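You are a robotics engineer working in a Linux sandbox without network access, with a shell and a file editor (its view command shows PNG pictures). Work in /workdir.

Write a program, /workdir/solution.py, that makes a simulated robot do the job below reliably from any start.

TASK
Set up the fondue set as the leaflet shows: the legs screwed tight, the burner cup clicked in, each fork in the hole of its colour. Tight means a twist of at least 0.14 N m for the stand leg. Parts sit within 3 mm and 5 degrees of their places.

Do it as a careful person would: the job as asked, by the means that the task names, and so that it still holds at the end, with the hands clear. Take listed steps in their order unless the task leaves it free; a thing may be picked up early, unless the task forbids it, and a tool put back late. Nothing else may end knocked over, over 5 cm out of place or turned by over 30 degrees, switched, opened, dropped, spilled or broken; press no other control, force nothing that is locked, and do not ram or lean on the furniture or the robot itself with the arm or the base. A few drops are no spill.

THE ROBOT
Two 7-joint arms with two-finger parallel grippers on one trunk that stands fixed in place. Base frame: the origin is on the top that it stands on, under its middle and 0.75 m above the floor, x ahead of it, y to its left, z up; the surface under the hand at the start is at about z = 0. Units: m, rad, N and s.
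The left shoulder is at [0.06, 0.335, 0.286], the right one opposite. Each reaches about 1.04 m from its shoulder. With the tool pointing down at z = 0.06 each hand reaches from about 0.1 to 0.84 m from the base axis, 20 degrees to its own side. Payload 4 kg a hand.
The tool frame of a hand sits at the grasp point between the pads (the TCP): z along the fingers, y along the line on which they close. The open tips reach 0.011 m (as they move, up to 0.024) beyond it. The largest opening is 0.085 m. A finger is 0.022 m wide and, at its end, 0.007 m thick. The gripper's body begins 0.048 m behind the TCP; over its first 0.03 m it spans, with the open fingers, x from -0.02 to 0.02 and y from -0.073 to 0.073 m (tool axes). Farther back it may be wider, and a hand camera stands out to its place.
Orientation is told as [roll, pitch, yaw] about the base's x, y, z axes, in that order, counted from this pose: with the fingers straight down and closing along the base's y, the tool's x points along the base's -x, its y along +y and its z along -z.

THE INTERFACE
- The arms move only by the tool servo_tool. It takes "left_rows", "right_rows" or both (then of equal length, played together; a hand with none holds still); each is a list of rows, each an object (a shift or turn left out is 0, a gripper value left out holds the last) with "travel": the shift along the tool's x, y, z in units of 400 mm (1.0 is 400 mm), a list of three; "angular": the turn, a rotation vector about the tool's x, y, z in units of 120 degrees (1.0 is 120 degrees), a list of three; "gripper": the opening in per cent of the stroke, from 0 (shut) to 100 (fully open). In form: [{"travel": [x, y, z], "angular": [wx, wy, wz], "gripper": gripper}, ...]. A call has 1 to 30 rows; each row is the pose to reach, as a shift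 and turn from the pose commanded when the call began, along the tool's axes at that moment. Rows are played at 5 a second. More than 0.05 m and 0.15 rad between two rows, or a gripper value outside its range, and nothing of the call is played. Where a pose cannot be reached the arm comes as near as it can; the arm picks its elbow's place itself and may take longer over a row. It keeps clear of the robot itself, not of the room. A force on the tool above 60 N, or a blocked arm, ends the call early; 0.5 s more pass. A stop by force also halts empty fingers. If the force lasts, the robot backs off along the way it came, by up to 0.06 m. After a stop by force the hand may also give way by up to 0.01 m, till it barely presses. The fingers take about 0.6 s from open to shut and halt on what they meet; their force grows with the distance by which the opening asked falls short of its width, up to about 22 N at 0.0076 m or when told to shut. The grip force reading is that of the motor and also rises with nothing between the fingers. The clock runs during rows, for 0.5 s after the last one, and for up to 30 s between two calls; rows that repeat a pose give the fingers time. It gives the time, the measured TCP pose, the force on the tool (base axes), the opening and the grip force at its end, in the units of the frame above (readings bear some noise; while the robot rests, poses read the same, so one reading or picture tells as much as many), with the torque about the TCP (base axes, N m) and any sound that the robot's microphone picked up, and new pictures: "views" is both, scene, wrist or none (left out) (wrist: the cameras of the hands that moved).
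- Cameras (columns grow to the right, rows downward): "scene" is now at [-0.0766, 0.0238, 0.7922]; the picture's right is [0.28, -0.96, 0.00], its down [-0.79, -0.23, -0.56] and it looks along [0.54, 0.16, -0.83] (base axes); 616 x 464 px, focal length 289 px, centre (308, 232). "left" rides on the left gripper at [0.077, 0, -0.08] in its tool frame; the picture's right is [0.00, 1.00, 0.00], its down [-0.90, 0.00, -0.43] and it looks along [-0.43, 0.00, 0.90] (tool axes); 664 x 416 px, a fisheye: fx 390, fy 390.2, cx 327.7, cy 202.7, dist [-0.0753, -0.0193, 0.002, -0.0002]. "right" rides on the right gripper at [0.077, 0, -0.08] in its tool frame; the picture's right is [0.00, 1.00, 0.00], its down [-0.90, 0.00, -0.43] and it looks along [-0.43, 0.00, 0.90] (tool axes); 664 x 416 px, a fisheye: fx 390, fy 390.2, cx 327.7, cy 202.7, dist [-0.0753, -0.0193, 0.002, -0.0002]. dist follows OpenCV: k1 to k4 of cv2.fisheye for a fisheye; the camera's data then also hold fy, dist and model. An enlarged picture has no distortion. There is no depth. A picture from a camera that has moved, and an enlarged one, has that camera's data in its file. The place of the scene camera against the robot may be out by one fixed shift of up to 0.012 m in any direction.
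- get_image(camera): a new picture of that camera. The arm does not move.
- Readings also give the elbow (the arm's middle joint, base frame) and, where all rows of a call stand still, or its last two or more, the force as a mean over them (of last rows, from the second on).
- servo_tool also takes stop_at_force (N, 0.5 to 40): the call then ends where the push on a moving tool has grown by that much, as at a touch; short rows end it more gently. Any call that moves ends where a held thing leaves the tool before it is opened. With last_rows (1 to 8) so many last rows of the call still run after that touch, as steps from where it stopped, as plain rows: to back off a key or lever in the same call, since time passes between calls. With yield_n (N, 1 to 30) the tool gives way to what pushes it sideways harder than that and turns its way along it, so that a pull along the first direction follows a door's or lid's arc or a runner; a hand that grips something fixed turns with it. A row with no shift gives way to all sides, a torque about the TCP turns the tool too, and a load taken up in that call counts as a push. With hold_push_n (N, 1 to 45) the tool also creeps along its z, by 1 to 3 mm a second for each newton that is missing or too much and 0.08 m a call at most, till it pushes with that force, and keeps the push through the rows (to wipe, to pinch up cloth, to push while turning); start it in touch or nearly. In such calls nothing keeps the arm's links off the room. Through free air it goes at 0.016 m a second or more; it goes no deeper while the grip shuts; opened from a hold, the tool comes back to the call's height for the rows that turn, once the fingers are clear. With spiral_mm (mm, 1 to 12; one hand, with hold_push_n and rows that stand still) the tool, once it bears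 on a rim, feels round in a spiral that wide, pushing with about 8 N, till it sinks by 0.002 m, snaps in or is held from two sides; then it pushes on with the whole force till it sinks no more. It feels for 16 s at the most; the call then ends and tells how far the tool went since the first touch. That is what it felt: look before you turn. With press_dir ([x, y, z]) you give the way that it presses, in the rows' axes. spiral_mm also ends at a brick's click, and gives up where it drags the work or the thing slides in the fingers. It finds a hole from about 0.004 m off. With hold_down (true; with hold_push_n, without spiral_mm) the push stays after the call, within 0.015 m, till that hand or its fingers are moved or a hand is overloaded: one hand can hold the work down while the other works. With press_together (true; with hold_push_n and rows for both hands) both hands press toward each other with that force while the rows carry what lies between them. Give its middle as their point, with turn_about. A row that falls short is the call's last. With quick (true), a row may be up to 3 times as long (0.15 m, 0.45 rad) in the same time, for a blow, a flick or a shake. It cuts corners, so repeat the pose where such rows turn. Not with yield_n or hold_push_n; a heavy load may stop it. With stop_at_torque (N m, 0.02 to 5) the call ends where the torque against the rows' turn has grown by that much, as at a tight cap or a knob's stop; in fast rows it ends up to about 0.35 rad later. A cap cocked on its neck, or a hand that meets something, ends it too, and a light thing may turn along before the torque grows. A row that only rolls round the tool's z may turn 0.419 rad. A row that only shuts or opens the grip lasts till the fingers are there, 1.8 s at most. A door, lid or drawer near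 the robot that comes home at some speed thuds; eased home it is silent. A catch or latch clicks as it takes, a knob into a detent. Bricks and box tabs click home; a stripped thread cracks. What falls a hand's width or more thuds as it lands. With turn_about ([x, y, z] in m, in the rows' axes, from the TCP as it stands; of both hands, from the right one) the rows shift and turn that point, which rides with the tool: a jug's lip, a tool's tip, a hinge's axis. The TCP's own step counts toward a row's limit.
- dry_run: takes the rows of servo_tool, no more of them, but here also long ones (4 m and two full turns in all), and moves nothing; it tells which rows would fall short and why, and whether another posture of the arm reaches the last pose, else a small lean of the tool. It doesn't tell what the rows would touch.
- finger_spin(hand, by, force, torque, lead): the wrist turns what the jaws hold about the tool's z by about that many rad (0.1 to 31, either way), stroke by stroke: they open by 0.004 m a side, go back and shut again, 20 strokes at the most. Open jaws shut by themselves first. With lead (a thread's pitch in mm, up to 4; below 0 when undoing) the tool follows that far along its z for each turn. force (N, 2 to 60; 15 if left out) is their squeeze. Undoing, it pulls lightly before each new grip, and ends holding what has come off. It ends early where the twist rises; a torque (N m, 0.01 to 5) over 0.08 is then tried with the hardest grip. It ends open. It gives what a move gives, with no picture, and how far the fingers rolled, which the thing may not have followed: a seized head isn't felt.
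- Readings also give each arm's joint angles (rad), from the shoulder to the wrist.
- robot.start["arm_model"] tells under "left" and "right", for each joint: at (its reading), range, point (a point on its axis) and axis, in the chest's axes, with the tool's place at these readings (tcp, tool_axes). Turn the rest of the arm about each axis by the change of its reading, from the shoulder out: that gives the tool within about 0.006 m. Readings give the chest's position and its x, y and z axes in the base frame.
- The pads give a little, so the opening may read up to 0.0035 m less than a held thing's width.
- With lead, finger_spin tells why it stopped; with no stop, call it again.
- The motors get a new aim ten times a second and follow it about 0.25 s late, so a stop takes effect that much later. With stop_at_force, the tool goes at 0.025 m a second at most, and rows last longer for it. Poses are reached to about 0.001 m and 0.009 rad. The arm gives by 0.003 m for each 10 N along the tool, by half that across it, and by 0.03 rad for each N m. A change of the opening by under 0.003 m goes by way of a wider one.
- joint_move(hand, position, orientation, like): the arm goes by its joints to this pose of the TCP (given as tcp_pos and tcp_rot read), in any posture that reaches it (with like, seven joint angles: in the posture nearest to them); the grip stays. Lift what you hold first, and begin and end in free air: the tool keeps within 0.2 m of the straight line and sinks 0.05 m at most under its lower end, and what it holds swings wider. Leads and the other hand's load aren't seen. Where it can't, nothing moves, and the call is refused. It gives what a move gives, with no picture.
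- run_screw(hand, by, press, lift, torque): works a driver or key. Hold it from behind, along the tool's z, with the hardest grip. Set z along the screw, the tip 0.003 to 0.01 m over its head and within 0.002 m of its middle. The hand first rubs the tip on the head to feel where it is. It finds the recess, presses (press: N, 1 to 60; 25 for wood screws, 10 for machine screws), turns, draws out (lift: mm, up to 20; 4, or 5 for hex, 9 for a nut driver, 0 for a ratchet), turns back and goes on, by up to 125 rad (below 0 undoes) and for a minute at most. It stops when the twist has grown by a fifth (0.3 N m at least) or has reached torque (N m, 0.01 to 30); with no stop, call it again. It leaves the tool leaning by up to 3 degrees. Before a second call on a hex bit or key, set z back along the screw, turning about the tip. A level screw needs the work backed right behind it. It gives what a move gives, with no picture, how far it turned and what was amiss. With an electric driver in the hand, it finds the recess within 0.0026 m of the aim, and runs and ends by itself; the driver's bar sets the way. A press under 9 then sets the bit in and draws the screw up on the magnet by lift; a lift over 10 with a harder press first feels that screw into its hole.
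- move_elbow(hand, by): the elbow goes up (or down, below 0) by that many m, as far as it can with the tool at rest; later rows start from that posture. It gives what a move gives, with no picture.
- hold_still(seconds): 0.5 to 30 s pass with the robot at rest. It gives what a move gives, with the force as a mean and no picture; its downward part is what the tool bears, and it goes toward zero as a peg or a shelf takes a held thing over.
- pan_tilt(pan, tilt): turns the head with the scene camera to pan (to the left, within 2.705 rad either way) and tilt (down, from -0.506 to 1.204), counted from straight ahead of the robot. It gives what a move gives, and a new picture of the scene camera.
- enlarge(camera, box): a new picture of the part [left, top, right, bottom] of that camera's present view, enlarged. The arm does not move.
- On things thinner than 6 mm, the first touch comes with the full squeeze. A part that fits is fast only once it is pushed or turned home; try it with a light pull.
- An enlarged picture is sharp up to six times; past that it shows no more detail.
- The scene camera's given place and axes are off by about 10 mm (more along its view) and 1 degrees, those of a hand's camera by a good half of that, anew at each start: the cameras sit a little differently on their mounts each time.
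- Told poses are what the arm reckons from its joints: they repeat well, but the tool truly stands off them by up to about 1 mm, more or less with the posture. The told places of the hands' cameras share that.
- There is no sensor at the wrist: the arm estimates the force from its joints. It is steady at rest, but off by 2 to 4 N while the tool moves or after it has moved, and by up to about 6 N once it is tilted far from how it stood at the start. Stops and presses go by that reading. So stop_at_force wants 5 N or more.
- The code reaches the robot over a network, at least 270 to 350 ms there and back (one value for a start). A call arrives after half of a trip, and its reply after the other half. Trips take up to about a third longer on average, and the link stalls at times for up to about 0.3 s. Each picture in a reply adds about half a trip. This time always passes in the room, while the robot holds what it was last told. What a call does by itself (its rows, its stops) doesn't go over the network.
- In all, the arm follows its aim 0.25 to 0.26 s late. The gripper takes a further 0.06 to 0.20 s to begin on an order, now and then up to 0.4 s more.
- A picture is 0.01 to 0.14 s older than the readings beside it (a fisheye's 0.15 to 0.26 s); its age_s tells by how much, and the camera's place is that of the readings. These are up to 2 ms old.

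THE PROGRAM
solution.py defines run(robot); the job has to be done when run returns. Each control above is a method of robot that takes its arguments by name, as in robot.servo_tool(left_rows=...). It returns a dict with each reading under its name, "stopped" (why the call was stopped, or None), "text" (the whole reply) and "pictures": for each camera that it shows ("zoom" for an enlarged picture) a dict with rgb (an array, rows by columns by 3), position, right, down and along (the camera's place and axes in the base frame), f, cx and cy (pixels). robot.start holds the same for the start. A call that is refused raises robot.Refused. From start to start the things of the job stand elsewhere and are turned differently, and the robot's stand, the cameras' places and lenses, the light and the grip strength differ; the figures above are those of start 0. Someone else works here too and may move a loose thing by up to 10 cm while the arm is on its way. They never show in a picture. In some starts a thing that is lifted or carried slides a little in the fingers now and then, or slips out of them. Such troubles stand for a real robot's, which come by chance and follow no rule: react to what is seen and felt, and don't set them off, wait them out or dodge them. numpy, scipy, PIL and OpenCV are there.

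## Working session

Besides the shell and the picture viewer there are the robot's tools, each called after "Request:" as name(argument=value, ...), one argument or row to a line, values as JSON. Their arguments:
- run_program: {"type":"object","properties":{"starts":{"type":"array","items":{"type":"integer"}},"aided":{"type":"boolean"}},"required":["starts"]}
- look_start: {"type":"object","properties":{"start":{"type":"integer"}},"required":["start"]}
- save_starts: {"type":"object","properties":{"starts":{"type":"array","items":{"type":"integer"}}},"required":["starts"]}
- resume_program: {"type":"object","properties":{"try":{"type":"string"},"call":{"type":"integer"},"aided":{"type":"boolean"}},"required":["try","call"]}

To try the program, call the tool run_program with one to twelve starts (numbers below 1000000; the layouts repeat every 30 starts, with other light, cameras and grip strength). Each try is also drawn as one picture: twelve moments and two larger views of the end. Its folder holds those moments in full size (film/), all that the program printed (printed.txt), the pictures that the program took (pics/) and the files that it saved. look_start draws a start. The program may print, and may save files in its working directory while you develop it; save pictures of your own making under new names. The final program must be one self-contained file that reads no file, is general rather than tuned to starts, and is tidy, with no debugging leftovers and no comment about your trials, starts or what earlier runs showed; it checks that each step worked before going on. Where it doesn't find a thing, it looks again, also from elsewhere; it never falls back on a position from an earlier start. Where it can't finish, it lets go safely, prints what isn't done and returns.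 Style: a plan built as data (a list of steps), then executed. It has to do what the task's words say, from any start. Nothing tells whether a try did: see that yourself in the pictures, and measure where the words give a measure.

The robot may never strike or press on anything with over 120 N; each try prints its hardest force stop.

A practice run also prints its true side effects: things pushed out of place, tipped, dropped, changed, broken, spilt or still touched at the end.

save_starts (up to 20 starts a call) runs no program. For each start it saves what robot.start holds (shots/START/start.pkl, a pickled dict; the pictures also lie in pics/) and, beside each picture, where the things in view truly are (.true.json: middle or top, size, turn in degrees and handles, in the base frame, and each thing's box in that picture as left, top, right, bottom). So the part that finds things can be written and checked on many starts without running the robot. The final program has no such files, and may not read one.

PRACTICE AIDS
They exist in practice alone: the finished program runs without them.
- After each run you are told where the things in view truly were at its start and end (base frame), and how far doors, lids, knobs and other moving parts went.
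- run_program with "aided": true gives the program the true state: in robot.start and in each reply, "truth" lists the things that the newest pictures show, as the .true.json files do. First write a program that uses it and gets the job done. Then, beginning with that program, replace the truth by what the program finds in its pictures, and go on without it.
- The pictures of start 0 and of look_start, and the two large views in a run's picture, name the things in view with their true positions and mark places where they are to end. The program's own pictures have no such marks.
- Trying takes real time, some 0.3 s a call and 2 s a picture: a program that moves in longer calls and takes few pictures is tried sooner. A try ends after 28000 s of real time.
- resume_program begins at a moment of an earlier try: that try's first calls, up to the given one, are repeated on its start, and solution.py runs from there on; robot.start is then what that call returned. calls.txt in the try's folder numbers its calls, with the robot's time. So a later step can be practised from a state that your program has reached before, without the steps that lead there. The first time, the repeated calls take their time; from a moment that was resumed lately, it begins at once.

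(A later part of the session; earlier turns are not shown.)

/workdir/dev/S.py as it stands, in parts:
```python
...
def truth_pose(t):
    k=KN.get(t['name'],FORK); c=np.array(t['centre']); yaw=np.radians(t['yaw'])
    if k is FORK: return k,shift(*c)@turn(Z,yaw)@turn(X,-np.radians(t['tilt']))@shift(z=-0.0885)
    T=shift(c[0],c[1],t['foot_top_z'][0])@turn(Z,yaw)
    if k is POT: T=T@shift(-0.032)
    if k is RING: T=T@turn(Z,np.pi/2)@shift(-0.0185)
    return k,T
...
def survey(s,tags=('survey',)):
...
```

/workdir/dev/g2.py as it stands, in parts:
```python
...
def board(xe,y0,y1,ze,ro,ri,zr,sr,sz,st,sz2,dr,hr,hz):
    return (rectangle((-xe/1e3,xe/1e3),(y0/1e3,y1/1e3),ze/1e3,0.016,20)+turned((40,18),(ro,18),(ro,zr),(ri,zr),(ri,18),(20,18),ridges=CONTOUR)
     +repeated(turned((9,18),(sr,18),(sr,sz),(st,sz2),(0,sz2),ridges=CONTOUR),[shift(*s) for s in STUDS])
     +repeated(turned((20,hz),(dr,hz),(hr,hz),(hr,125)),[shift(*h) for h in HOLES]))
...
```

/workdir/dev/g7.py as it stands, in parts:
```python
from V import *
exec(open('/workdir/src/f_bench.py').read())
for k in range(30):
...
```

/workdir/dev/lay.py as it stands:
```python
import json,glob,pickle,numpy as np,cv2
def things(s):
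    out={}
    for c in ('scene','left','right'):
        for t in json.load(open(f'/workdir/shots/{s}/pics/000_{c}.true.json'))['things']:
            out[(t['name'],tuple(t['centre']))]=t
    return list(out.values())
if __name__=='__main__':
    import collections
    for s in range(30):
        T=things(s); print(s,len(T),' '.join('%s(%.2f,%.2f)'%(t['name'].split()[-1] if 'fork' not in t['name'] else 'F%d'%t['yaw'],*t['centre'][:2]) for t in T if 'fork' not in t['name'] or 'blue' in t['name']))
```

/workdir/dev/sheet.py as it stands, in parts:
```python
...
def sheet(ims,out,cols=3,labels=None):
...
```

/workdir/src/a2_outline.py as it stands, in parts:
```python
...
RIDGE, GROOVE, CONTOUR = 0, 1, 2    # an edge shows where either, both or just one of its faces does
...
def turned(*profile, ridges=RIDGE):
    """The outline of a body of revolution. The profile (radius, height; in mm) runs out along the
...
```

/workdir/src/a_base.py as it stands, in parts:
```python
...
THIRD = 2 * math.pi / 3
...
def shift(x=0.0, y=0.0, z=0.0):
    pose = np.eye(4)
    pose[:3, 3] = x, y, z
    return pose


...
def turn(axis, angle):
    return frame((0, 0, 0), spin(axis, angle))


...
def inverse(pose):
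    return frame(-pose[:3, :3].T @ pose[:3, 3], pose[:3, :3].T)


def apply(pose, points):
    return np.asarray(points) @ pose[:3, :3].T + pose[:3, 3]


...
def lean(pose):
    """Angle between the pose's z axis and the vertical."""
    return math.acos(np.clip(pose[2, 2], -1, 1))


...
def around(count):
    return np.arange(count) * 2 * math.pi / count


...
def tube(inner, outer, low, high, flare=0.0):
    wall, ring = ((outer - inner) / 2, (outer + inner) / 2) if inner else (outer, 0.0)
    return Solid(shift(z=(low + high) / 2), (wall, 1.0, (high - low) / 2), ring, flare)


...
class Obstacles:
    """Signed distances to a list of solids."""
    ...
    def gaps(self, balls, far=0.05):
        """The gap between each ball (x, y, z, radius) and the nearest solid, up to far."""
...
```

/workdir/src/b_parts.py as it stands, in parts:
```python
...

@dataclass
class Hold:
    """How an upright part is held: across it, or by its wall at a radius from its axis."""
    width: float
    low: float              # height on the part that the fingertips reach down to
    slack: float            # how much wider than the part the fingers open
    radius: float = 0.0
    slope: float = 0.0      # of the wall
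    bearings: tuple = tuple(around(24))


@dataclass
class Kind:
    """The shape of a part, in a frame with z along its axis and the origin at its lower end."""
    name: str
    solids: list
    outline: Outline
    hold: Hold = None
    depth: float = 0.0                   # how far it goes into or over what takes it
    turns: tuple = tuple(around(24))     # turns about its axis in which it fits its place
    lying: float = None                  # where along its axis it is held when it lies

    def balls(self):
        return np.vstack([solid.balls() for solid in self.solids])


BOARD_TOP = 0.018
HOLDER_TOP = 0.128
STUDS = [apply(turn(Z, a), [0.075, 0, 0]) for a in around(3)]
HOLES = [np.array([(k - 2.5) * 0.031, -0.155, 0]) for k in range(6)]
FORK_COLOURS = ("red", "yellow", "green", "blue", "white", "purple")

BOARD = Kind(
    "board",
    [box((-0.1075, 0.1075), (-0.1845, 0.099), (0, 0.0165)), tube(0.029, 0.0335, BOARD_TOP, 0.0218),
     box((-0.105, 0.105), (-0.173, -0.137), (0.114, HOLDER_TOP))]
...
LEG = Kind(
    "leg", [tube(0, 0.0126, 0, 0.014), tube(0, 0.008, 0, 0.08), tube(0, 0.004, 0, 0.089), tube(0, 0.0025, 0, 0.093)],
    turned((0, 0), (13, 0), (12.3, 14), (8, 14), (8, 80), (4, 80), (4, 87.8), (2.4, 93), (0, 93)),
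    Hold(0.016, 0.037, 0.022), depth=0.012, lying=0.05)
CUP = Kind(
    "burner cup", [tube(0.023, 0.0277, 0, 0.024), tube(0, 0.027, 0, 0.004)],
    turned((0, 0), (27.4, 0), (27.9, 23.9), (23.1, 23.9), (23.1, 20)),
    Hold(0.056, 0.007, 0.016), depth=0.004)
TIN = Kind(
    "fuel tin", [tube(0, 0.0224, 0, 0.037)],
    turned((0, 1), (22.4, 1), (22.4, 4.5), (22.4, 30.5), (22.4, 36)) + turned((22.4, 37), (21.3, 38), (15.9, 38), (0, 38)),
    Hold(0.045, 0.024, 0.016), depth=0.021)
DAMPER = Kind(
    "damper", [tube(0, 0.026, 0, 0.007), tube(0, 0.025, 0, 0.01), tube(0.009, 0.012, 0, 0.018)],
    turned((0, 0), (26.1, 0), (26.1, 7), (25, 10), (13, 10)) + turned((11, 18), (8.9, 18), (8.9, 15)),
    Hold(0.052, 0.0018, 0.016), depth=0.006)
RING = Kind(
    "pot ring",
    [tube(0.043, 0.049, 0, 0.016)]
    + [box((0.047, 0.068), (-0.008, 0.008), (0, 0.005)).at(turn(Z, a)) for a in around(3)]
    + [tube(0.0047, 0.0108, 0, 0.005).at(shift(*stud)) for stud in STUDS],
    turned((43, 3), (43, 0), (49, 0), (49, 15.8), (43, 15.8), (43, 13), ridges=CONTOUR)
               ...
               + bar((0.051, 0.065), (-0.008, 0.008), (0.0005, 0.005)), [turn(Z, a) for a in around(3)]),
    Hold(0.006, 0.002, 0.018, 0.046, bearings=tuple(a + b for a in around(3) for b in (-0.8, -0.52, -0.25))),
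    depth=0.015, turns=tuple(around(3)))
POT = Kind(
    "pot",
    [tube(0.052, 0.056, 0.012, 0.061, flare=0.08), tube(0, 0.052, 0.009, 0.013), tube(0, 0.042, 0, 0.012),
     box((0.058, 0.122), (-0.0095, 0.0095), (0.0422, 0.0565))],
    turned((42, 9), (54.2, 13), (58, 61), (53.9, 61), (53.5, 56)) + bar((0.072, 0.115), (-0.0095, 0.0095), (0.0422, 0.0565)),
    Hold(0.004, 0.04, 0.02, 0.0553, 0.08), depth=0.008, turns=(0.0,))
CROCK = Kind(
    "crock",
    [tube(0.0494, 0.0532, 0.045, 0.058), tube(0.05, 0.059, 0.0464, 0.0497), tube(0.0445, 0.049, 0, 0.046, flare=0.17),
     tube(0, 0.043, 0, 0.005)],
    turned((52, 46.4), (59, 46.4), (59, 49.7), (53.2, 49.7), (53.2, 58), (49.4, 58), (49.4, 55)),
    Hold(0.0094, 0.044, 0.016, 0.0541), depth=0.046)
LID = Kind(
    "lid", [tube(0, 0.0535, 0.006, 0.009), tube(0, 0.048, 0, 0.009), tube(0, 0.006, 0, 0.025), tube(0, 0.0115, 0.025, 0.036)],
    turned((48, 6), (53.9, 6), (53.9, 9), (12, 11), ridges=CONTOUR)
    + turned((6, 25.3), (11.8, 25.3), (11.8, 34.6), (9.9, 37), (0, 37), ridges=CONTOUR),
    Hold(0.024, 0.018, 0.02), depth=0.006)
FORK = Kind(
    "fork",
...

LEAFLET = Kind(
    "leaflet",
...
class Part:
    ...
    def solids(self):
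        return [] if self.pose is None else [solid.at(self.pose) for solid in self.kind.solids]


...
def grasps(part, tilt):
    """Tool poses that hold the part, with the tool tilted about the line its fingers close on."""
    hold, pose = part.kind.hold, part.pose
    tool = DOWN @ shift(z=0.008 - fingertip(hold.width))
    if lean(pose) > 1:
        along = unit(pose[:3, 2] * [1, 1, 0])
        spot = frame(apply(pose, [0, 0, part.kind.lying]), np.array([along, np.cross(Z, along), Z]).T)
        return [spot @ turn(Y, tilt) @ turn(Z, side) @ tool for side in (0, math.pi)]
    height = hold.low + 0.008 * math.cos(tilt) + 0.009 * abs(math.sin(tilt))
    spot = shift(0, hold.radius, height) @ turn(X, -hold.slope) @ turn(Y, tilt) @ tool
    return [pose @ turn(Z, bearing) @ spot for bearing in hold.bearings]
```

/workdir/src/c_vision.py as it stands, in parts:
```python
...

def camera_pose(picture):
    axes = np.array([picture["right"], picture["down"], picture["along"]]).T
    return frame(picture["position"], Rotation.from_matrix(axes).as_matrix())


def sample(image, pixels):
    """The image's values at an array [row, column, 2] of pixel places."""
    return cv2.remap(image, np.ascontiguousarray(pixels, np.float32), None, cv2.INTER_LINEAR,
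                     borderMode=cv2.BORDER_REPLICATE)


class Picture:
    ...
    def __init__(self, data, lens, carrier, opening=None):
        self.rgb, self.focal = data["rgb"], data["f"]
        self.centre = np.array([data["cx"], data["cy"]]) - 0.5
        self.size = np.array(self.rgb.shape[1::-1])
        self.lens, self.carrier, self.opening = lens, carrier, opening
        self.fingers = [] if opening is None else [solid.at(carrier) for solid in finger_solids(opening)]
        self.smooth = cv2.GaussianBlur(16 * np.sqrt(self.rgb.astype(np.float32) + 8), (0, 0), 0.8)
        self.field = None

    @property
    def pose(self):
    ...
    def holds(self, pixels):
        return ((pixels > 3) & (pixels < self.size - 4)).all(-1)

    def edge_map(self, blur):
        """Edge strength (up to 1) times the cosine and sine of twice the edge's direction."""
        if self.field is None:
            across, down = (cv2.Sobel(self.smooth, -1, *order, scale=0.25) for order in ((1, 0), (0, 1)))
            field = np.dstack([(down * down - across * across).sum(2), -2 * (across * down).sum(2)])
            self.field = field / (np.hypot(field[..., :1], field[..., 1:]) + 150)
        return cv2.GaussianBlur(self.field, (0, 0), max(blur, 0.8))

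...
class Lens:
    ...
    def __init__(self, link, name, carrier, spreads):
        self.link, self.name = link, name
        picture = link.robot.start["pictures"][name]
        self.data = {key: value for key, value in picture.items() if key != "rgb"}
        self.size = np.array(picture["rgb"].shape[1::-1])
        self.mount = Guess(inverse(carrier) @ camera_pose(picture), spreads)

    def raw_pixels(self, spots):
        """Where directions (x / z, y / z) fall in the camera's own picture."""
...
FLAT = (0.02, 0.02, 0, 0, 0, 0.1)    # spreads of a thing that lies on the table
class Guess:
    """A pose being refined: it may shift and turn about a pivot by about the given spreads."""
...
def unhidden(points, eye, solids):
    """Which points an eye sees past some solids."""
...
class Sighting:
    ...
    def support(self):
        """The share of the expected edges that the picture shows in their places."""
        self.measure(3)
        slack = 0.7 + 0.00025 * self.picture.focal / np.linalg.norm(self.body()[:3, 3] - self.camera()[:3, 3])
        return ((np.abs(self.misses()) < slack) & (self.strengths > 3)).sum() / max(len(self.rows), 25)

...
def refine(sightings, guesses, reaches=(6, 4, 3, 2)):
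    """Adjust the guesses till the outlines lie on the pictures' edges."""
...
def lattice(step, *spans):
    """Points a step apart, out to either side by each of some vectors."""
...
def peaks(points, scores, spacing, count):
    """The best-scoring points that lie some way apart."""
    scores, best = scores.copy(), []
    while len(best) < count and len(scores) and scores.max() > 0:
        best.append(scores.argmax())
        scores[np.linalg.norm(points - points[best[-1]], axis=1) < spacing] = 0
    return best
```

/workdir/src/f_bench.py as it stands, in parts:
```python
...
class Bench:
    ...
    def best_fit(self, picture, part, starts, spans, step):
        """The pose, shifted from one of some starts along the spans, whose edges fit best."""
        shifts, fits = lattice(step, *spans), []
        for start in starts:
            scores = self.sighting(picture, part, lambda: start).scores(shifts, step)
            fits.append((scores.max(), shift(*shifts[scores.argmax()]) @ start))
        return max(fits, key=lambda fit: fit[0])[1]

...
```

```bash
cd /workdir
python3 - <<'E'
import re
p='/workdir/src/b_parts.py'; s=open(p).read()
s=s.replace('''@dataclass
class Kind:
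    """The shape of a part, in a frame with z along its axis and the origin at its lower end."""
    name: str
    solids: list
    outline: Outline
    hold: Hold = None
    depth: float = 0.0                   # how far it goes into or over what takes it
    turns: tuple = tuple(around(24))     # turns about its axis in which it fits its place
    lying: float = None                  # where along its axis it is held when it lies

    def balls(self):
        return np.vstack([solid.balls() for solid in self.solids])
''','''@dataclass
class Paint:
    """Points in or beside a part that show, or do not show, a colour."""
    colour: str
    points: np.ndarray
    wanted: bool = True


def dots(radius, *heights, count=8):
    """Points on circles round the axis; sizes in mm."""
    return np.array([(radius * math.cos(a), radius * math.sin(a), z) for z in heights for a in around(count)]) / 1000


def lying(middle, height):
    """A part on its side, with a point of its axis at some height over the origin."""
    return shift(z=height) @ turn(X, math.pi / 2) @ shift(z=-middle)


@dataclass(eq=False)
class Kind:
    """The shape of a part, in a frame with z along its axis and the origin at its lower end."""
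    name: str
    solids: list
    outline: Outline
    paint: list = None                   # the first one is centred on the origin of each rest
    hold: Hold = None
    depth: float = 0.0                   # how far it goes into or over what takes it
    turns: tuple = tuple(around(24))     # turns about its axis in which it fits its place
    period: float = 0.0                  # the turn after which it looks the same; 0 if it is round
    rests: tuple = (np.eye(4),)          # the ways in which it rests on the table
    waist: float = None                  # where along its axis it is held when it lies

    def balls(self):
        return np.vstack([solid.balls() for solid in self.solids])
''')
s=s.replace('''    Hold(0.016, 0.037, 0.022), depth=0.012, lying=0.05)''','''    [Paint("grey", dots(10.5, 13)), Paint("grey", dots(3, 80, 84, count=4)), Paint("grey", dots(22, 7), False)],
    Hold(0.016, 0.037, 0.022), depth=0.012, waist=0.05)''')
s=s.replace('''    Hold(0.056, 0.007, 0.016)''','''    [Paint("dark", dots(20, 6, 18)), Paint("dark", dots(40, 12), False)],
    Hold(0.056, 0.007, 0.016)''')
s=s.replace('''    Hold(0.045, 0.024, 0.016)''','''    [Paint("blue", dots(10, 38)), Paint("grey", dots(19, 38))],
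    Hold(0.045, 0.024, 0.016)''')
s=s.replace('''    Hold(0.052, 0.0018, 0.016)''','''    [Paint("grey", dots(20, 7, count=12)), Paint("grey", dots(35, 5), False)],
    Hold(0.052, 0.0018, 0.016)''')
s=s.replace('''    Hold(0.006, 0.002, 0.018, 0.046,''','''    [Paint("dark", dots(46, 8, count=18)), Paint("dark", dots(26, 8), False),
     Paint("dark", np.vstack([dots(radius, 3, count=3) for radius in (60, 67, 83)]))],
    Hold(0.006, 0.002, 0.018, 0.046,''')
s=s.replace('''    depth=0.015, turns=tuple(around(3)))''','''    depth=0.015, turns=tuple(around(3)), period=THIRD)''')
s=s.replace('''    Hold(0.004, 0.04, 0.02, 0.0553, 0.08), depth=0.008, turns=(0.0,))''','''    [Paint("red", dots(49, 20, 55)), Paint("red", dots(80, 36), False),
     Paint("dark", np.array([(x, y, 0.05) for x in (0.085, 0.1, 0.115) for y in (-0.005, 0.005)]))],
    Hold(0.004, 0.04, 0.02, 0.0553, 0.08), depth=0.008, turns=(0.0,), period=2 * math.pi)''')
s=s.replace('''    Hold(0.0094, 0.044, 0.016, 0.0541)''','''    [Paint("grey", np.vstack([dots(30, 20), dots(51, 48)])), Paint("grey", dots(74, 40), False)],
    Hold(0.0094, 0.044, 0.016, 0.0541)''')
s=s.replace('''    Hold(0.024, 0.018, 0.02)''','''    [Paint("red", dots(46, 8, count=12)), Paint("red", dots(65, 8), False), Paint("dark", dots(6, 31))],
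    Hold(0.024, 0.018, 0.02)''')
a=s.index('FORK = Kind('); b=s.index('LEAFLET = Kind(')
s=s[:a]+'''FORKS = [Kind(
    f"{colour} fork",
    [tube(0, 0.0037, 0, 0.022), tube(0, 0.0017, 0, 0.09), tube(0, 0.0042, 0.09, 0.101), tube(0, 0.006, 0.101, 0.175)],
    turned((1.8, 24), (1.8, 82), (4.2, 89.5), (4.2, 101), (6.5, 101), (5.9, 174.5), (0, 177), ridges=CONTOUR),
    [Paint(PAINTS.get(colour, colour), points) for points in (dots(2, 136, 142, count=2), dots(3, 108, 122, 156, 170, count=2))]
    + [Paint("grey", dots(0, 12, 40, 60, 86, 95, count=1)), Paint("grey", dots(7, 30, 70, count=2), False)],
    Hold(0.013, 0.125, 0.007), depth=0.101, rests=(lying(0.139, 0.022), lying(0.139, 0.006)), waist=0.128)
    for colour in FORK_COLOURS]
'''+s[b:]
s=s.replace('''FORK_COLOURS = ("red", "yellow", "green", "blue", "white", "purple")
''','''FORK_COLOURS = ("red", "yellow", "green", "blue", "white", "purple")
PAINTS = {"white": "grey"}
''')
s=s.replace('part.kind.lying','part.kind.waist')
open(p,'w').write(s)

p='/workdir/src/c_vision.py'; s=open(p).read()
s=s.replace('''def camera_pose(picture):''','''# Colours against the table's wood: log(red / green), log(blue / green), mean log brightness.
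PALETTE = {
    "wood": [(0, 0, 0.1), (0, 0.02, -0.7), (0.17, 0.07, -0.6), (0.12, 0.12, -1.4)],
    "grey": [(-0.13, 0.24, -0.2), (-0.14, 0.26, 0.35)],
    "dark": [(-0.13, 0.26, -0.95), (-0.14, 0.28, -1.7)],
    "red": [(0.5, 0.08, -0.35), (0.89, 0.23, -0.55), (0.7, -0.26, -0.85), (1.05, -0.75, -1.4)],
    "yellow": [(0, -0.94, -0.2)],
    "green": [(-0.81, -0.29, -0.5)],
    "blue": [(-0.55, 0.85, -0.4), (-0.67, 0.53, 0)],
    "purple": [(0.35, 0.99, -0.35)],
}


def camera_pose(picture):''')
s=s.replace('''        self.field = None

    @property''','''        self.field = self.labels = None

    @property''')
s=s.replace('''    def edge_map(self, blur):''','''    def spots(self, points):
        """Where points given in the base frame appear."""
        view = inverse(self.pose).astype(np.float32)
        return self.pixels(points.astype(np.float32) @ view[:3, :3].T + view[:3, 3])

    def share(self, paint, points):
        """For each row of points, the share that looks as the paint says."""
        if self.labels is None:
            tints = np.array([[1, -1, 0], [0, -1, 1], [0.1, 0.1, 0.1]], np.float32)
            shades = np.log((self.rgb + np.float32(8)) / (self.lens.wood + 8)) @ tints.T
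            known = np.float32(np.vstack(list(PALETTE.values())) * [1, 1, 0.3])
            names = np.repeat(np.arange(len(PALETTE)), [len(v) for v in PALETTE.values()]).astype(np.uint8)
            self.labels = names[(shades @ (2 * known.T) - (known ** 2).sum(1)).argmax(2)]
        pixels = self.spots(points)
        columns, rows = np.moveaxis(np.clip(pixels + 0.5, 0, self.size - 1).astype(int), -1, 0)
        fits = (self.labels[rows, columns] == list(PALETTE).index(paint.colour)) == paint.wanted
        return np.where(self.holds(pixels), fits, 0.5).mean(-1)

    def edge_map(self, blur):''')
s=s.replace('''        self.mount = Guess(inverse(carrier) @ camera_pose(picture), spreads)
''','''        self.mount = Guess(inverse(carrier) @ camera_pose(picture), spreads)
        self.wood = None    # the table's colour as this camera shows it
''')
open(p,'w').write(s)
E
cat >> src/f_bench.py <<'E'

    def table(self, picture, step):
        """Points of the table top that lie in the picture, near enough to make things out."""
        points = apply(self.board.pose, [-0.07, -0.0425, 0]) + lattice(step, 0.38 * X, 0.6 * Y)
        near = np.linalg.norm(points - picture.pose[:3, 3], axis=1) < 1.9e-3 * picture.focal
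        return points[near & picture.holds(picture.spots(points))]

    def take_white(self, picture):
        """Learn from the bare table how the picture's camera shows colours."""
        points = self.table(picture, 0.02)
        points = points[unhidden(points, picture.pose[:3, 3], self.solids() + picture.fingers)]
        if len(points) > 100:
            picture.lens.wood = np.median(sample(picture.rgb, picture.spots(points)[None])[0], 0).astype(np.float32)

    def candidates(self, picture, part, count):
        """Poses on the table at which the picture shows the part's colours, the likeliest first."""
        kind, others, found = part.kind, self.solids(part), []
        table = self.table(picture, 0.004)
        for rest in kind.rests:
            shares = picture.share(kind.paint[0], table[:, None] + apply(rest, kind.paint[0].points))
            places = table[shares > 0.55]
            if not len(places):
                continue
            middles = places + apply(rest, kind.paint[0].points).mean(0)
            places = places[(Obstacles(others).gaps(np.c_[middles, np.zeros(len(middles))]) > 0.003)
                            & unhidden(middles, picture.pose[:3, 3], others + picture.fingers)]
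            period = kind.period if lean(rest) < 1 else 2 * math.pi
            poses = [turn(Z, yaw) @ rest for yaw in np.arange(0, period + 0.01, 0.08)]
            scores = np.array([np.prod([picture.share(paint, places[:, None] + apply(pose, paint.points))
                                        for paint in kind.paint], axis=0) for pose in poses])
            found += [(scores[:, k].max(), shift(*places[k]) @ poses[scores[:, k].argmax()])
                      for k in peaks(places, scores.max(0), 0.02, count)]
        return [pose for score, pose in sorted(found, key=lambda f: -f[0])[:count] if score > 0.15]

    def judge(self, picture, part, start, reach=0.008):
        """The part's pose near a given one, and how sure the picture makes it (0 to 1)."""
        step = reach / 5
        guess = Guess(self.best_fit(picture, part, [start], (reach * X, reach * Y), step), FLAT)
        sighting = self.sighting(picture, part, lambda: guess.pose)
        if len(sighting.rows) < max(0.3 * sighting.facing, 10):
            return start, 0, 0, 0
        refine([sighting], [guess], (5, 4, 3, 2))
        shares = [picture.share(paint, apply(guess.pose, paint.points)) for paint in part.kind.paint]
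        return guess.pose, sighting.support(), len(sighting.rows) / sighting.facing, np.array(shares)
E
cd dev; sed -i 's/k=KN.get(t\[.name.\],FORK); c=/k=KN.get(t["name"]) or FORKS[FORK_COLOURS.index(t["name"].split()[0])]; c=/; s/if k is FORK: return/if k in FORKS: return/' S.py
cat > h3.py <<'E'
from S import *
cv2.setNumThreads(1)
R=[]
for s in map(int,sys.argv[2:]):
    b,pics,parts,T=survey(s,('survey',))
    t0=time.process_time()
    for i,pic in enumerate(pics):
        b.parts={}; b.take_white(pic)
        for k in [POT,LID,CROCK,RING,TIN,CUP,DAMPER,*FORKS,LEG]:
            p=Part(k.name,k)
            for c in b.candidates(pic,p,5 if k is LEG else 3):
                pose,sup,vis,sh=b.judge(pic,p,c)
                if vis==0: continue
                e=min(np.linalg.norm(q.pose[:3,3]-pose[:3,3]) for q in parts if q.kind is k)
                R.append((k.name,s,i,e,sup,vis,sh,pose,np.linalg.norm(pic.pose[:3,3]-pose[:3,3])))
    print(s,len(parts),time.process_time()-t0)
pickle.dump(R,open(sys.argv[1],'wb'))
E
export OMP_NUM_THREADS=1 OPENBLAS_NUM_THREADS=1; python3 h3.py /tmp/r1.pkl 0 3 5 8 10 12 & python3 h3.py /tmp/r2.pkl 16 19 20 24 27 29; wait
cat > h4.py <<'E'
import pickle,numpy as np
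np.set_printoptions(precision=2,suppress=True,linewidth=200)
R=pickle.load(open('/tmp/r1.pkl','rb'))+pickle.load(open('/tmp/r2.pkl','rb'))
for n in dict.fromkeys(r[0] for r in R):
    t=[r for r in R if r[0]==n and r[3]<.005]; f=[r for r in R if r[0]==n and r[3]>=.005]
    best={}
    for r in t: key=(r[1],*np.round(r[7][:2,3]/.03+.5)) if n=='leg' else r[1]; best[key]=max(best.get(key,0),r[4])
    print('%-12s'%n,len(t),'starts',len(best),'minbest %.2f'%min(best.values()),'sup',np.percentile([r[4] for r in t],[0,10,50]),'minshare',np.percentile([r[6].min() for r in t],[0,10,50]),'err',np.percentile([r[3]*1e3 for r in t],[50,90]),'false',len(f))
    for r in sorted(f,key=lambda r:-r[4])[:3]: print('      ',r[1],r[2],'e %.3f sup %.2f vis %.2f'%r[3:6],r[6],r[7][:3,3])
E
python3 h4.py
```

```text
0 16 6.406860428
3 16 6.591514169
5 16 6.864398017999999
8 16 6.961886998000001
10 16 7.049863247999998
12 16 7.113458287999997
16 16 7.399631478
19 16 7.304183938
20 16 7.932890608000001
24 16 7.386966418
27 16 6.490188758000002
29 16 7.781531108000003
pot          41 starts 12 minbest 0.88 sup [0.33 0.41 0.88] minshare [0.33 0.5  0.75] err [1.54 4.34] false 73
       16 0 e 0.006 sup 0.49 vis 0.99 [0.88 1.   0.5 ] [0.41 0.29 0.  ]
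       16 2 e 0.007 sup 0.48 vis 0.72 [0.88 0.88 1.  ] [0.4  0.29 0.  ]
       12 0 e 0.005 sup 0.45 vis 0.99 [0.88 1.   1.  ] [0.48 0.14 0.  ]
crock        45 starts 12 minbest 0.80 sup [0.38 0.46 0.78] minshare [0.62 0.71 1.  ] err [1.62 4.72] false 156
       16 1 e 0.005 sup 0.48 vis 1.00 [1. 1.] [0.17 0.52 0.  ]
       10 2 e 0.515 sup 0.47 vis 0.79 [0.62 0.62] [ 0.52 -0.15  0.  ]
       8 1 e 0.007 sup 0.44 vis 1.00 [1. 1.] [0.14 0.48 0.  ]
pot ring     35 starts 12 minbest 0.88 sup [0.63 0.8  0.88] minshare [0.11 0.74 1.  ] err [1.03 2.11] false 11
       0 0 e 0.086 sup 0.34 vis 0.63 [0.39 1.   0.67] [0.15 0.46 0.  ]
       8 0 e 0.074 sup 0.32 vis 0.64 [0.5  0.88 0.67] [0.21 0.34 0.  ]
       8 0 e 0.090 sup 0.32 vis 0.62 [0.5  0.75 0.33] [0.2  0.33 0.  ]
burner cup   52 starts 12 minbest 0.87 sup [0.33 0.52 0.85] minshare [0.56 0.82 1.  ] err [1.43 4.26] false 99
       5 5 e 0.006 sup 0.56 vis 1.00 [1. 1.] [ 0.05 -0.23  0.  ]
       0 5 e 0.005 sup 0.53 vis 1.00 [1. 1.] [0.14 0.07 0.  ]
       20 0 e 0.269 sup 0.51 vis 0.45 [0.31 0.75] [0.2  0.29 0.  ]
damper       33 starts 12 minbest 0.71 sup [0.68 0.72 0.85] minshare [0.62 0.81 1.  ] err [0.95 1.79] false 182
       16 0 e 0.529 sup 0.58 vis 0.51 [0.67 0.38] [0.15 0.5  0.  ]
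       10 2 e 0.965 sup 0.54 vis 1.00 [1.   0.25] [0.3  0.31 0.  ]
       19 0 e 0.941 sup 0.54 vis 1.00 [1.   0.25] [0.2 0.5 0. ]
red fork     32 starts 12 minbest 0.71 sup [0.61 0.75 0.82] minshare [0.62 0.8  0.8 ] err [1.93 4.07] false 169
       29 3 e 0.018 sup 0.87 vis 1.00 [1. 1. 1. 1.] [ 0.28 -0.15  0.01]
       20 5 e 0.022 sup 0.87 vis 0.97 [1.  1.  0.8 1. ] [ 0.25 -0.39  0.01]
       5 5 e 0.023 sup 0.84 vis 0.96 [1. 1. 1. 1.] [ 0.34 -0.37  0.01]
yellow fork  28 starts 12 minbest 0.58 sup [0.58 0.73 0.81] minshare [0.5  0.75 0.8 ] err [2.13 3.47] false 108
       20 5 e 0.022 sup 0.93 vis 0.96 [1.  1.  0.8 1. ] [ 0.27 -0.29  0.01]
       20 5 e 0.020 sup 0.91 vis 0.96 [1.  1.  0.8 1. ] [ 0.27 -0.29  0.01]
       29 3 e 0.010 sup 0.85 vis 1.00 [1.   0.75 0.8  1.  ] [ 0.3  -0.06  0.02]
white fork   25 starts 12 minbest 0.61 sup [0.61 0.72 0.79] minshare [0.75 0.77 0.8 ] err [2.28 3.25] false 187
       29 3 e 0.019 sup 0.95 vis 1.00 [1. 1. 1. 1.] [ 0.29 -0.09  0.01]
       20 5 e 0.022 sup 0.95 vis 0.96 [1.  1.  0.8 1. ] [ 0.26 -0.32  0.01]
       12 4 e 0.021 sup 0.80 vis 0.69 [0.5  0.75 1.   1.  ] [ 0.32 -0.3   0.01]
leg          72 starts 34 minbest 0.62 sup [0.59 0.67 0.79] minshare [0.   0.5  0.62] err [0.98 3.04] false 282
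       12 3 e 0.343 sup 0.64 vis 1.00 [0.62 0.   0.12] [ 0.55 -0.53  0.  ]
       16 3 e 0.100 sup 0.63 vis 0.30 [0.69 0.5  0.19] [ 0.17 -0.03  0.  ]
       10 1 e 0.647 sup 0.59 vis 0.93 [0.62 1.   0.5 ] [0.14 0.41 0.  ]
lid          30 starts 12 minbest 0.97 sup [0.75 0.77 0.96] minshare [0.5  0.74 1.  ] err [1.09 2.03] false 19
       3 2 e 0.668 sup 0.81 vis 0.33 [0.5  0.88 1.  ] [0.45 0.05 0.  ]
       3 1 e 0.665 sup 0.63 vis 0.44 [0.79 0.62 0.5 ] [0.45 0.05 0.  ]
       3 1 e 0.665 sup 0.63 vis 0.44 [0.79 0.62 0.5 ] [0.45 0.05 0.  ]
fuel tin     34 starts 12 minbest 0.76 sup [0.68 0.77 0.82] minshare [0.75 1.   1.  ] err [0.74 2.35] false 64
       20 5 e 0.007 sup 0.62 vis 1.00 [0.75 0.62] [ 0.18 -0.35  0.  ]
       5 3 e 0.008 sup 0.56 vis 1.00 [0.62 0.5 ] [ 0.21 -0.32  0.  ]
       29 4 e 0.290 sup 0.52 vis 1.00 [0.38 0.38] [ 0.43 -0.14  0.  ]
green fork   32 starts 12 minbest 0.65 sup [0.53 0.73 0.84] minshare [0.5 0.8 0.8] err [1.59 2.52] false 60
       5 5 e 0.023 sup 0.90 vis 0.31 [1.   1.   0.6  0.75] [ 0.33 -0.42  0.01]
       19 5 e 0.024 sup 0.90 vis 0.97 [1. 1. 1. 1.] [ 0.33 -0.35  0.01]
       20 5 e 0.024 sup 0.88 vis 0.97 [1. 1. 1. 1.] [ 0.25 -0.46  0.01]
blue fork    31 starts 12 minbest 0.67 sup [0.63 0.73 0.85] minshare [0.62 0.8  0.8 ] err [2.16 2.69] false 79
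       20 5 e 0.022 sup 0.88 vis 0.96 [1.  1.  0.8 1. ] [ 0.26 -0.36  0.01]
       29 3 e 0.018 sup 0.87 vis 1.00 [1.  1.  0.8 1. ] [ 0.29 -0.12  0.01]
       20 3 e 0.017 sup 0.84 vis 1.00 [1. 1. 1. 1.] [ 0.24 -0.34  0.01]
purple fork  36 starts 12 minbest 0.60 sup [0.55 0.76 0.85] minshare [0.4  0.78 0.8 ] err [1.71 2.57] false 59
       19 5 e 0.024 sup 0.89 vis 0.97 [1. 1. 1. 1.] [ 0.33 -0.32  0.01]
       5 5 e 0.025 sup 0.88 vis 0.61 [1.   1.   1.   0.75] [ 0.33 -0.4   0.01]
       20 5 e 0.023 sup 0.88 vis 0.97 [1.  1.  0.8 1. ] [ 0.25 -0.42  0.01]
```

```bash
cd /workdir && python3 - <<'E'
p='/workdir/src/b_parts.py'; s=open(p).read()
s=s.replace('''def lying(middle, height):
    """A part on its side, with a point of its axis at some height over the origin."""
    return shift(z=height) @ turn(X, math.pi / 2) @ shift(z=-middle)
''','''@dataclass
class Rest:
    """A way in which a part rests, and the colours that tell it from its other ways."""
    pose: np.ndarray
    paint: tuple = ()


def lying(middle, height, *paint):
    """A part on its side, with a point of its axis at some height over the origin."""
    return Rest(shift(z=height) @ turn(X, math.pi / 2) @ shift(z=-middle), paint)
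''')
s=s.replace('rests: tuple = (np.eye(4),)          # the ways in which it rests on the table','rests: tuple = (Rest(np.eye(4)),)')
s=s.replace('''rests=(lying(0.139, 0.022), lying(0.139, 0.006)), waist=0.128)
''','''waist=0.128,
    rests=(lying(0.139, 0.022, Paint("wood", dots(12, 70, 85, 130, count=2), False)),
           lying(0.139, 0.006, Paint("wood", dots(12, 70, 85, 130, count=2)))))
''')
open(p,'w').write(s)
p='/workdir/src/c_vision.py'; s=open(p).read()
s=s.replace('''    "wood": [(0, 0, 0.1), (0, 0.02, -0.7), (0.17, 0.07, -0.6), (0.12, 0.12, -1.4)],
''','''    "wood": [(0, 0, 0.1), (0, 0.02, -0.6)],
    "brown": [(0.17, 0.07, -0.6), (0.12, 0.12, -1.4)],
''')
open(p,'w').write(s)
p='/workdir/src/f_bench.py'; s=open(p).read()
a=s.index('    def candidates(')
s=s[:a]+'''    def candidates(self, picture, part, count=3):
        """Poses on the table at which the picture shows the part's colours, the likeliest first."""
        kind, others, found = part.kind, self.solids(part), []
        table = self.table(picture, 0.004)
        for rest in kind.rests:
            core = apply(rest.pose, kind.paint[0].points)
            places = table[picture.share(kind.paint[0], table[:, None] + core) > 0.55]
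            if not len(places):
                continue
            middles = places + core.mean(0)
            places = places[(Obstacles(others).gaps(np.c_[middles, np.zeros(len(middles))]) > 0.003)
                            & unhidden(middles, picture.pose[:3, 3], others + picture.fingers)]
            period = kind.period if lean(rest.pose) < 1 else 2 * math.pi
            poses = [turn(Z, yaw) @ rest.pose for yaw in np.arange(0, period + 0.01, 0.08)]
            scores = np.array([np.prod([picture.share(paint, places[:, None] + apply(pose, paint.points))
                                        for paint in (*kind.paint, *rest.paint)], axis=0) for pose in poses])
            best = scores.max(0)
            for k in peaks(places, best, 0.025, count):
                plateau = (best > 0.85 * best[k]) & (np.linalg.norm(places - places[k], axis=1) < 0.025)
                k = np.linalg.norm(places - places[plateau].mean(0), axis=1).argmin()
                yaws = np.flatnonzero(scores[:, k] >= best[k])
                found.append((best[k], shift(*places[k]) @ poses[yaws[len(yaws) // 2]]))
        return [pose for score, pose in sorted(found, key=lambda f: -f[0])[:count] if score > 0.15]

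    def judge(self, picture, part, start, reach=0.01):
        """The part's pose near a given one, and how sure the picture makes it (0 to 1)."""
        guess = Guess(self.best_fit(picture, part, [start], (reach * X, reach * Y), reach / 5), FLAT)
        sighting = self.sighting(picture, part, lambda: guess.pose)
        if len(sighting.rows) < max(0.3 * sighting.facing, 10):
            return start, 0, 0, 0
        refine([sighting], [guess], (6, 5, 4, 3, 2))
        shares = [picture.share(paint, apply(guess.pose, paint.points)) for paint in part.kind.paint]
        return guess.pose, sighting.support(), len(sighting.rows) / sighting.facing, np.array(shares)
'''
open(p,'w').write(s)
E
cd dev; cat > h4.py <<'E'
import pickle,numpy as np
np.set_printoptions(precision=2,suppress=True,linewidth=200)
R=pickle.load(open('/tmp/r1.pkl','rb'))+pickle.load(open('/tmp/r2.pkl','rb'))
Q=lambda r:r[4]*min(1,r[5]/.7)*np.prod(np.minimum(r[6]/.7,1))
for n in dict.fromkeys(r[0] for r in R):
    t=[r for r in R if r[0]==n and r[3]<.008]; f=[r for r in R if r[0]==n and r[3]>=.008]
    best={}
    for r in t:
        key=r[1]
        if n=='leg': key=next((k for k in best if k[0]==r[1] and np.hypot(*(r[7][:2,3]-k[1:]))<.015),(r[1],*r[7][:2,3]))
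        best[key]=max(best.get(key,0),Q(r))
    print('%-12s'%n,len(t),'starts',len(best),'minbest',np.sort(list(best.values()))[:3],'Q',np.percentile([Q(r) for r in t],[0,10,50]),'err',np.percentile([r[3]*1e3 for r in t],[50,90,100]),'false',len(f))
    for r in sorted(f,key=lambda r:-Q(r))[:2]:
        if Q(r)>.4: print('      ',r[1],r[2],'Q %.2f'%Q(r),'e %.3f sup %.2f vis %.2f'%r[3:6],r[6],r[7][:3,3])
E
export OMP_NUM_THREADS=1 OPENBLAS_NUM_THREADS=1; python3 h3.py /tmp/r1.pkl 0 3 5 8 10 12 >/dev/null & python3 h3.py /tmp/r2.pkl 16 19 20 24 27 29 | tail -1; wait; python3 h4.py
```

```text
29 16 8.969553218000001
pot          68 starts 12 minbest [0.92 0.93 0.94] Q [0.   0.3  0.82] err [1.27 4.44 6.65] false 40
crock        69 starts 12 minbest [0.79 0.85 0.86] Q [0.2  0.48 0.83] err [1.15 4.05 7.05] false 133
pot ring     35 starts 12 minbest [0.87 0.88 0.88] Q [0.13 0.68 0.87] err [1.03 2.11 3.07] false 13
burner cup   68 starts 12 minbest [0.86 0.88 0.89] Q [0.33 0.61 0.86] err [1.23 2.54 3.23] false 74
damper       34 starts 12 minbest [0.73 0.85 0.85] Q [0.39 0.71 0.84] err [0.97 1.8  2.72] false 180
       0 5 Q 0.53 e 0.128 sup 0.53 vis 1.00 [0.92 0.88] [ 0.2 -0.3  0. ]
       29 5 Q 0.51 e 0.092 sup 0.51 vis 1.00 [1. 1.] [ 0.13 -0.15  0.  ]
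red fork     56 starts 12 minbest [0.7  0.78 0.79] Q [0.31 0.59 0.8 ] err [2.04 5.3  6.81] false 133
       29 3 Q 0.79 e 0.018 sup 0.79 vis 1.00 [1. 1. 1. 1.] [ 0.28 -0.15  0.01]
       27 3 Q 0.77 e 0.017 sup 0.77 vis 1.00 [1. 1. 1. 1.] [ 0.31 -0.28  0.01]
yellow fork  53 starts 12 minbest [0.45 0.79 0.79] Q [0.3  0.61 0.81] err [2.06 4.83 7.47] false 64
       27 4 Q 0.83 e 0.022 sup 0.83 vis 0.75 [1.   0.75 1.   1.  ] [ 0.32 -0.18  0.01]
       27 4 Q 0.83 e 0.022 sup 0.83 vis 0.75 [1.   0.75 1.   1.  ] [ 0.32 -0.18  0.01]
white fork   44 starts 12 minbest [0.68 0.74 0.77] Q [0.   0.64 0.8 ] err [2.21 3.52 7.85] false 156
       12 3 Q 0.61 e 0.034 sup 0.61 vis 1.00 [1.   1.   0.8  0.75] [ 0.29 -0.31  0.01]
       5 3 Q 0.50 e 0.037 sup 0.59 vis 1.00 [1.   0.75 0.6  1.  ] [ 0.3  -0.28  0.01]
leg          69 starts 32 minbest [0.3  0.48 0.5 ] Q [0.23 0.48 0.7 ] err [0.96 2.84 4.76] false 281
       0 4 Q 0.41 e 0.215 sup 0.46 vis 0.97 [0.62 0.75 0.75] [ 0.31 -0.34  0.  ]
lid          31 starts 12 minbest [0.94 0.97 0.97] Q [0.34 0.75 0.94] err [1.08 2.06 5.46] false 7
fuel tin     43 starts 12 minbest [0.78 0.81 0.81] Q [0.37 0.7  0.82] err [0.8  3.37 7.68] false 41
green fork   57 starts 12 minbest [0.65 0.77 0.8 ] Q [0.32 0.55 0.8 ] err [1.93 6.13 7.97] false 25
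       19 5 Q 0.91 e 0.024 sup 0.91 vis 0.97 [1. 1. 1. 1.] [ 0.33 -0.35  0.01]
       20 5 Q 0.91 e 0.024 sup 0.91 vis 0.97 [1.  1.  0.8 1. ] [ 0.25 -0.46  0.01]
blue fork    65 starts 12 minbest [0.72 0.8  0.85] Q [0.44 0.6  0.83] err [2.27 4.6  7.42] false 21
       29 3 Q 0.86 e 0.018 sup 0.86 vis 1.00 [1.  1.  0.8 1. ] [ 0.29 -0.12  0.01]
       0 3 Q 0.76 e 0.017 sup 0.76 vis 1.00 [1. 1. 1. 1.] [ 0.32 -0.15  0.01]
purple fork  63 starts 12 minbest [0.62 0.8  0.84] Q [0.51 0.62 0.85] err [1.92 5.77 7.97] false 21
       16 3 Q 0.83 e 0.017 sup 0.83 vis 1.00 [1.  1.  0.8 1. ] [ 0.28 -0.27  0.01]
       29 3 Q 0.83 e 0.017 sup 0.83 vis 1.00 [1.  1.  0.8 1. ] [ 0.28 -0.19  0.01]
```

```bash
cd /workdir/dev; cat > h5.py <<'E'
from S import *
ims=[]
LUT=np.array([(200,170,100),(110,60,30),(210,210,210),(0,0,0),(255,0,0),(255,255,0),(0,200,0),(0,80,255),(170,0,220)],np.uint8)
for s,i in [tuple(map(int,a.split(':'))) for a in sys.argv[1:]]:
    b,pics,parts,T=survey(s); pic=pics[i]; b.take_white(pic); pic.share(Paint('wood',0),np.zeros((1,3)))
    ims+=[pic.rgb[:500],LUT[pic.labels][:500]]
sheet(ims,'/workdir/v/a.png',2)
E
python3 h5.py 29:3 20:5
```

```text
(no output)
```

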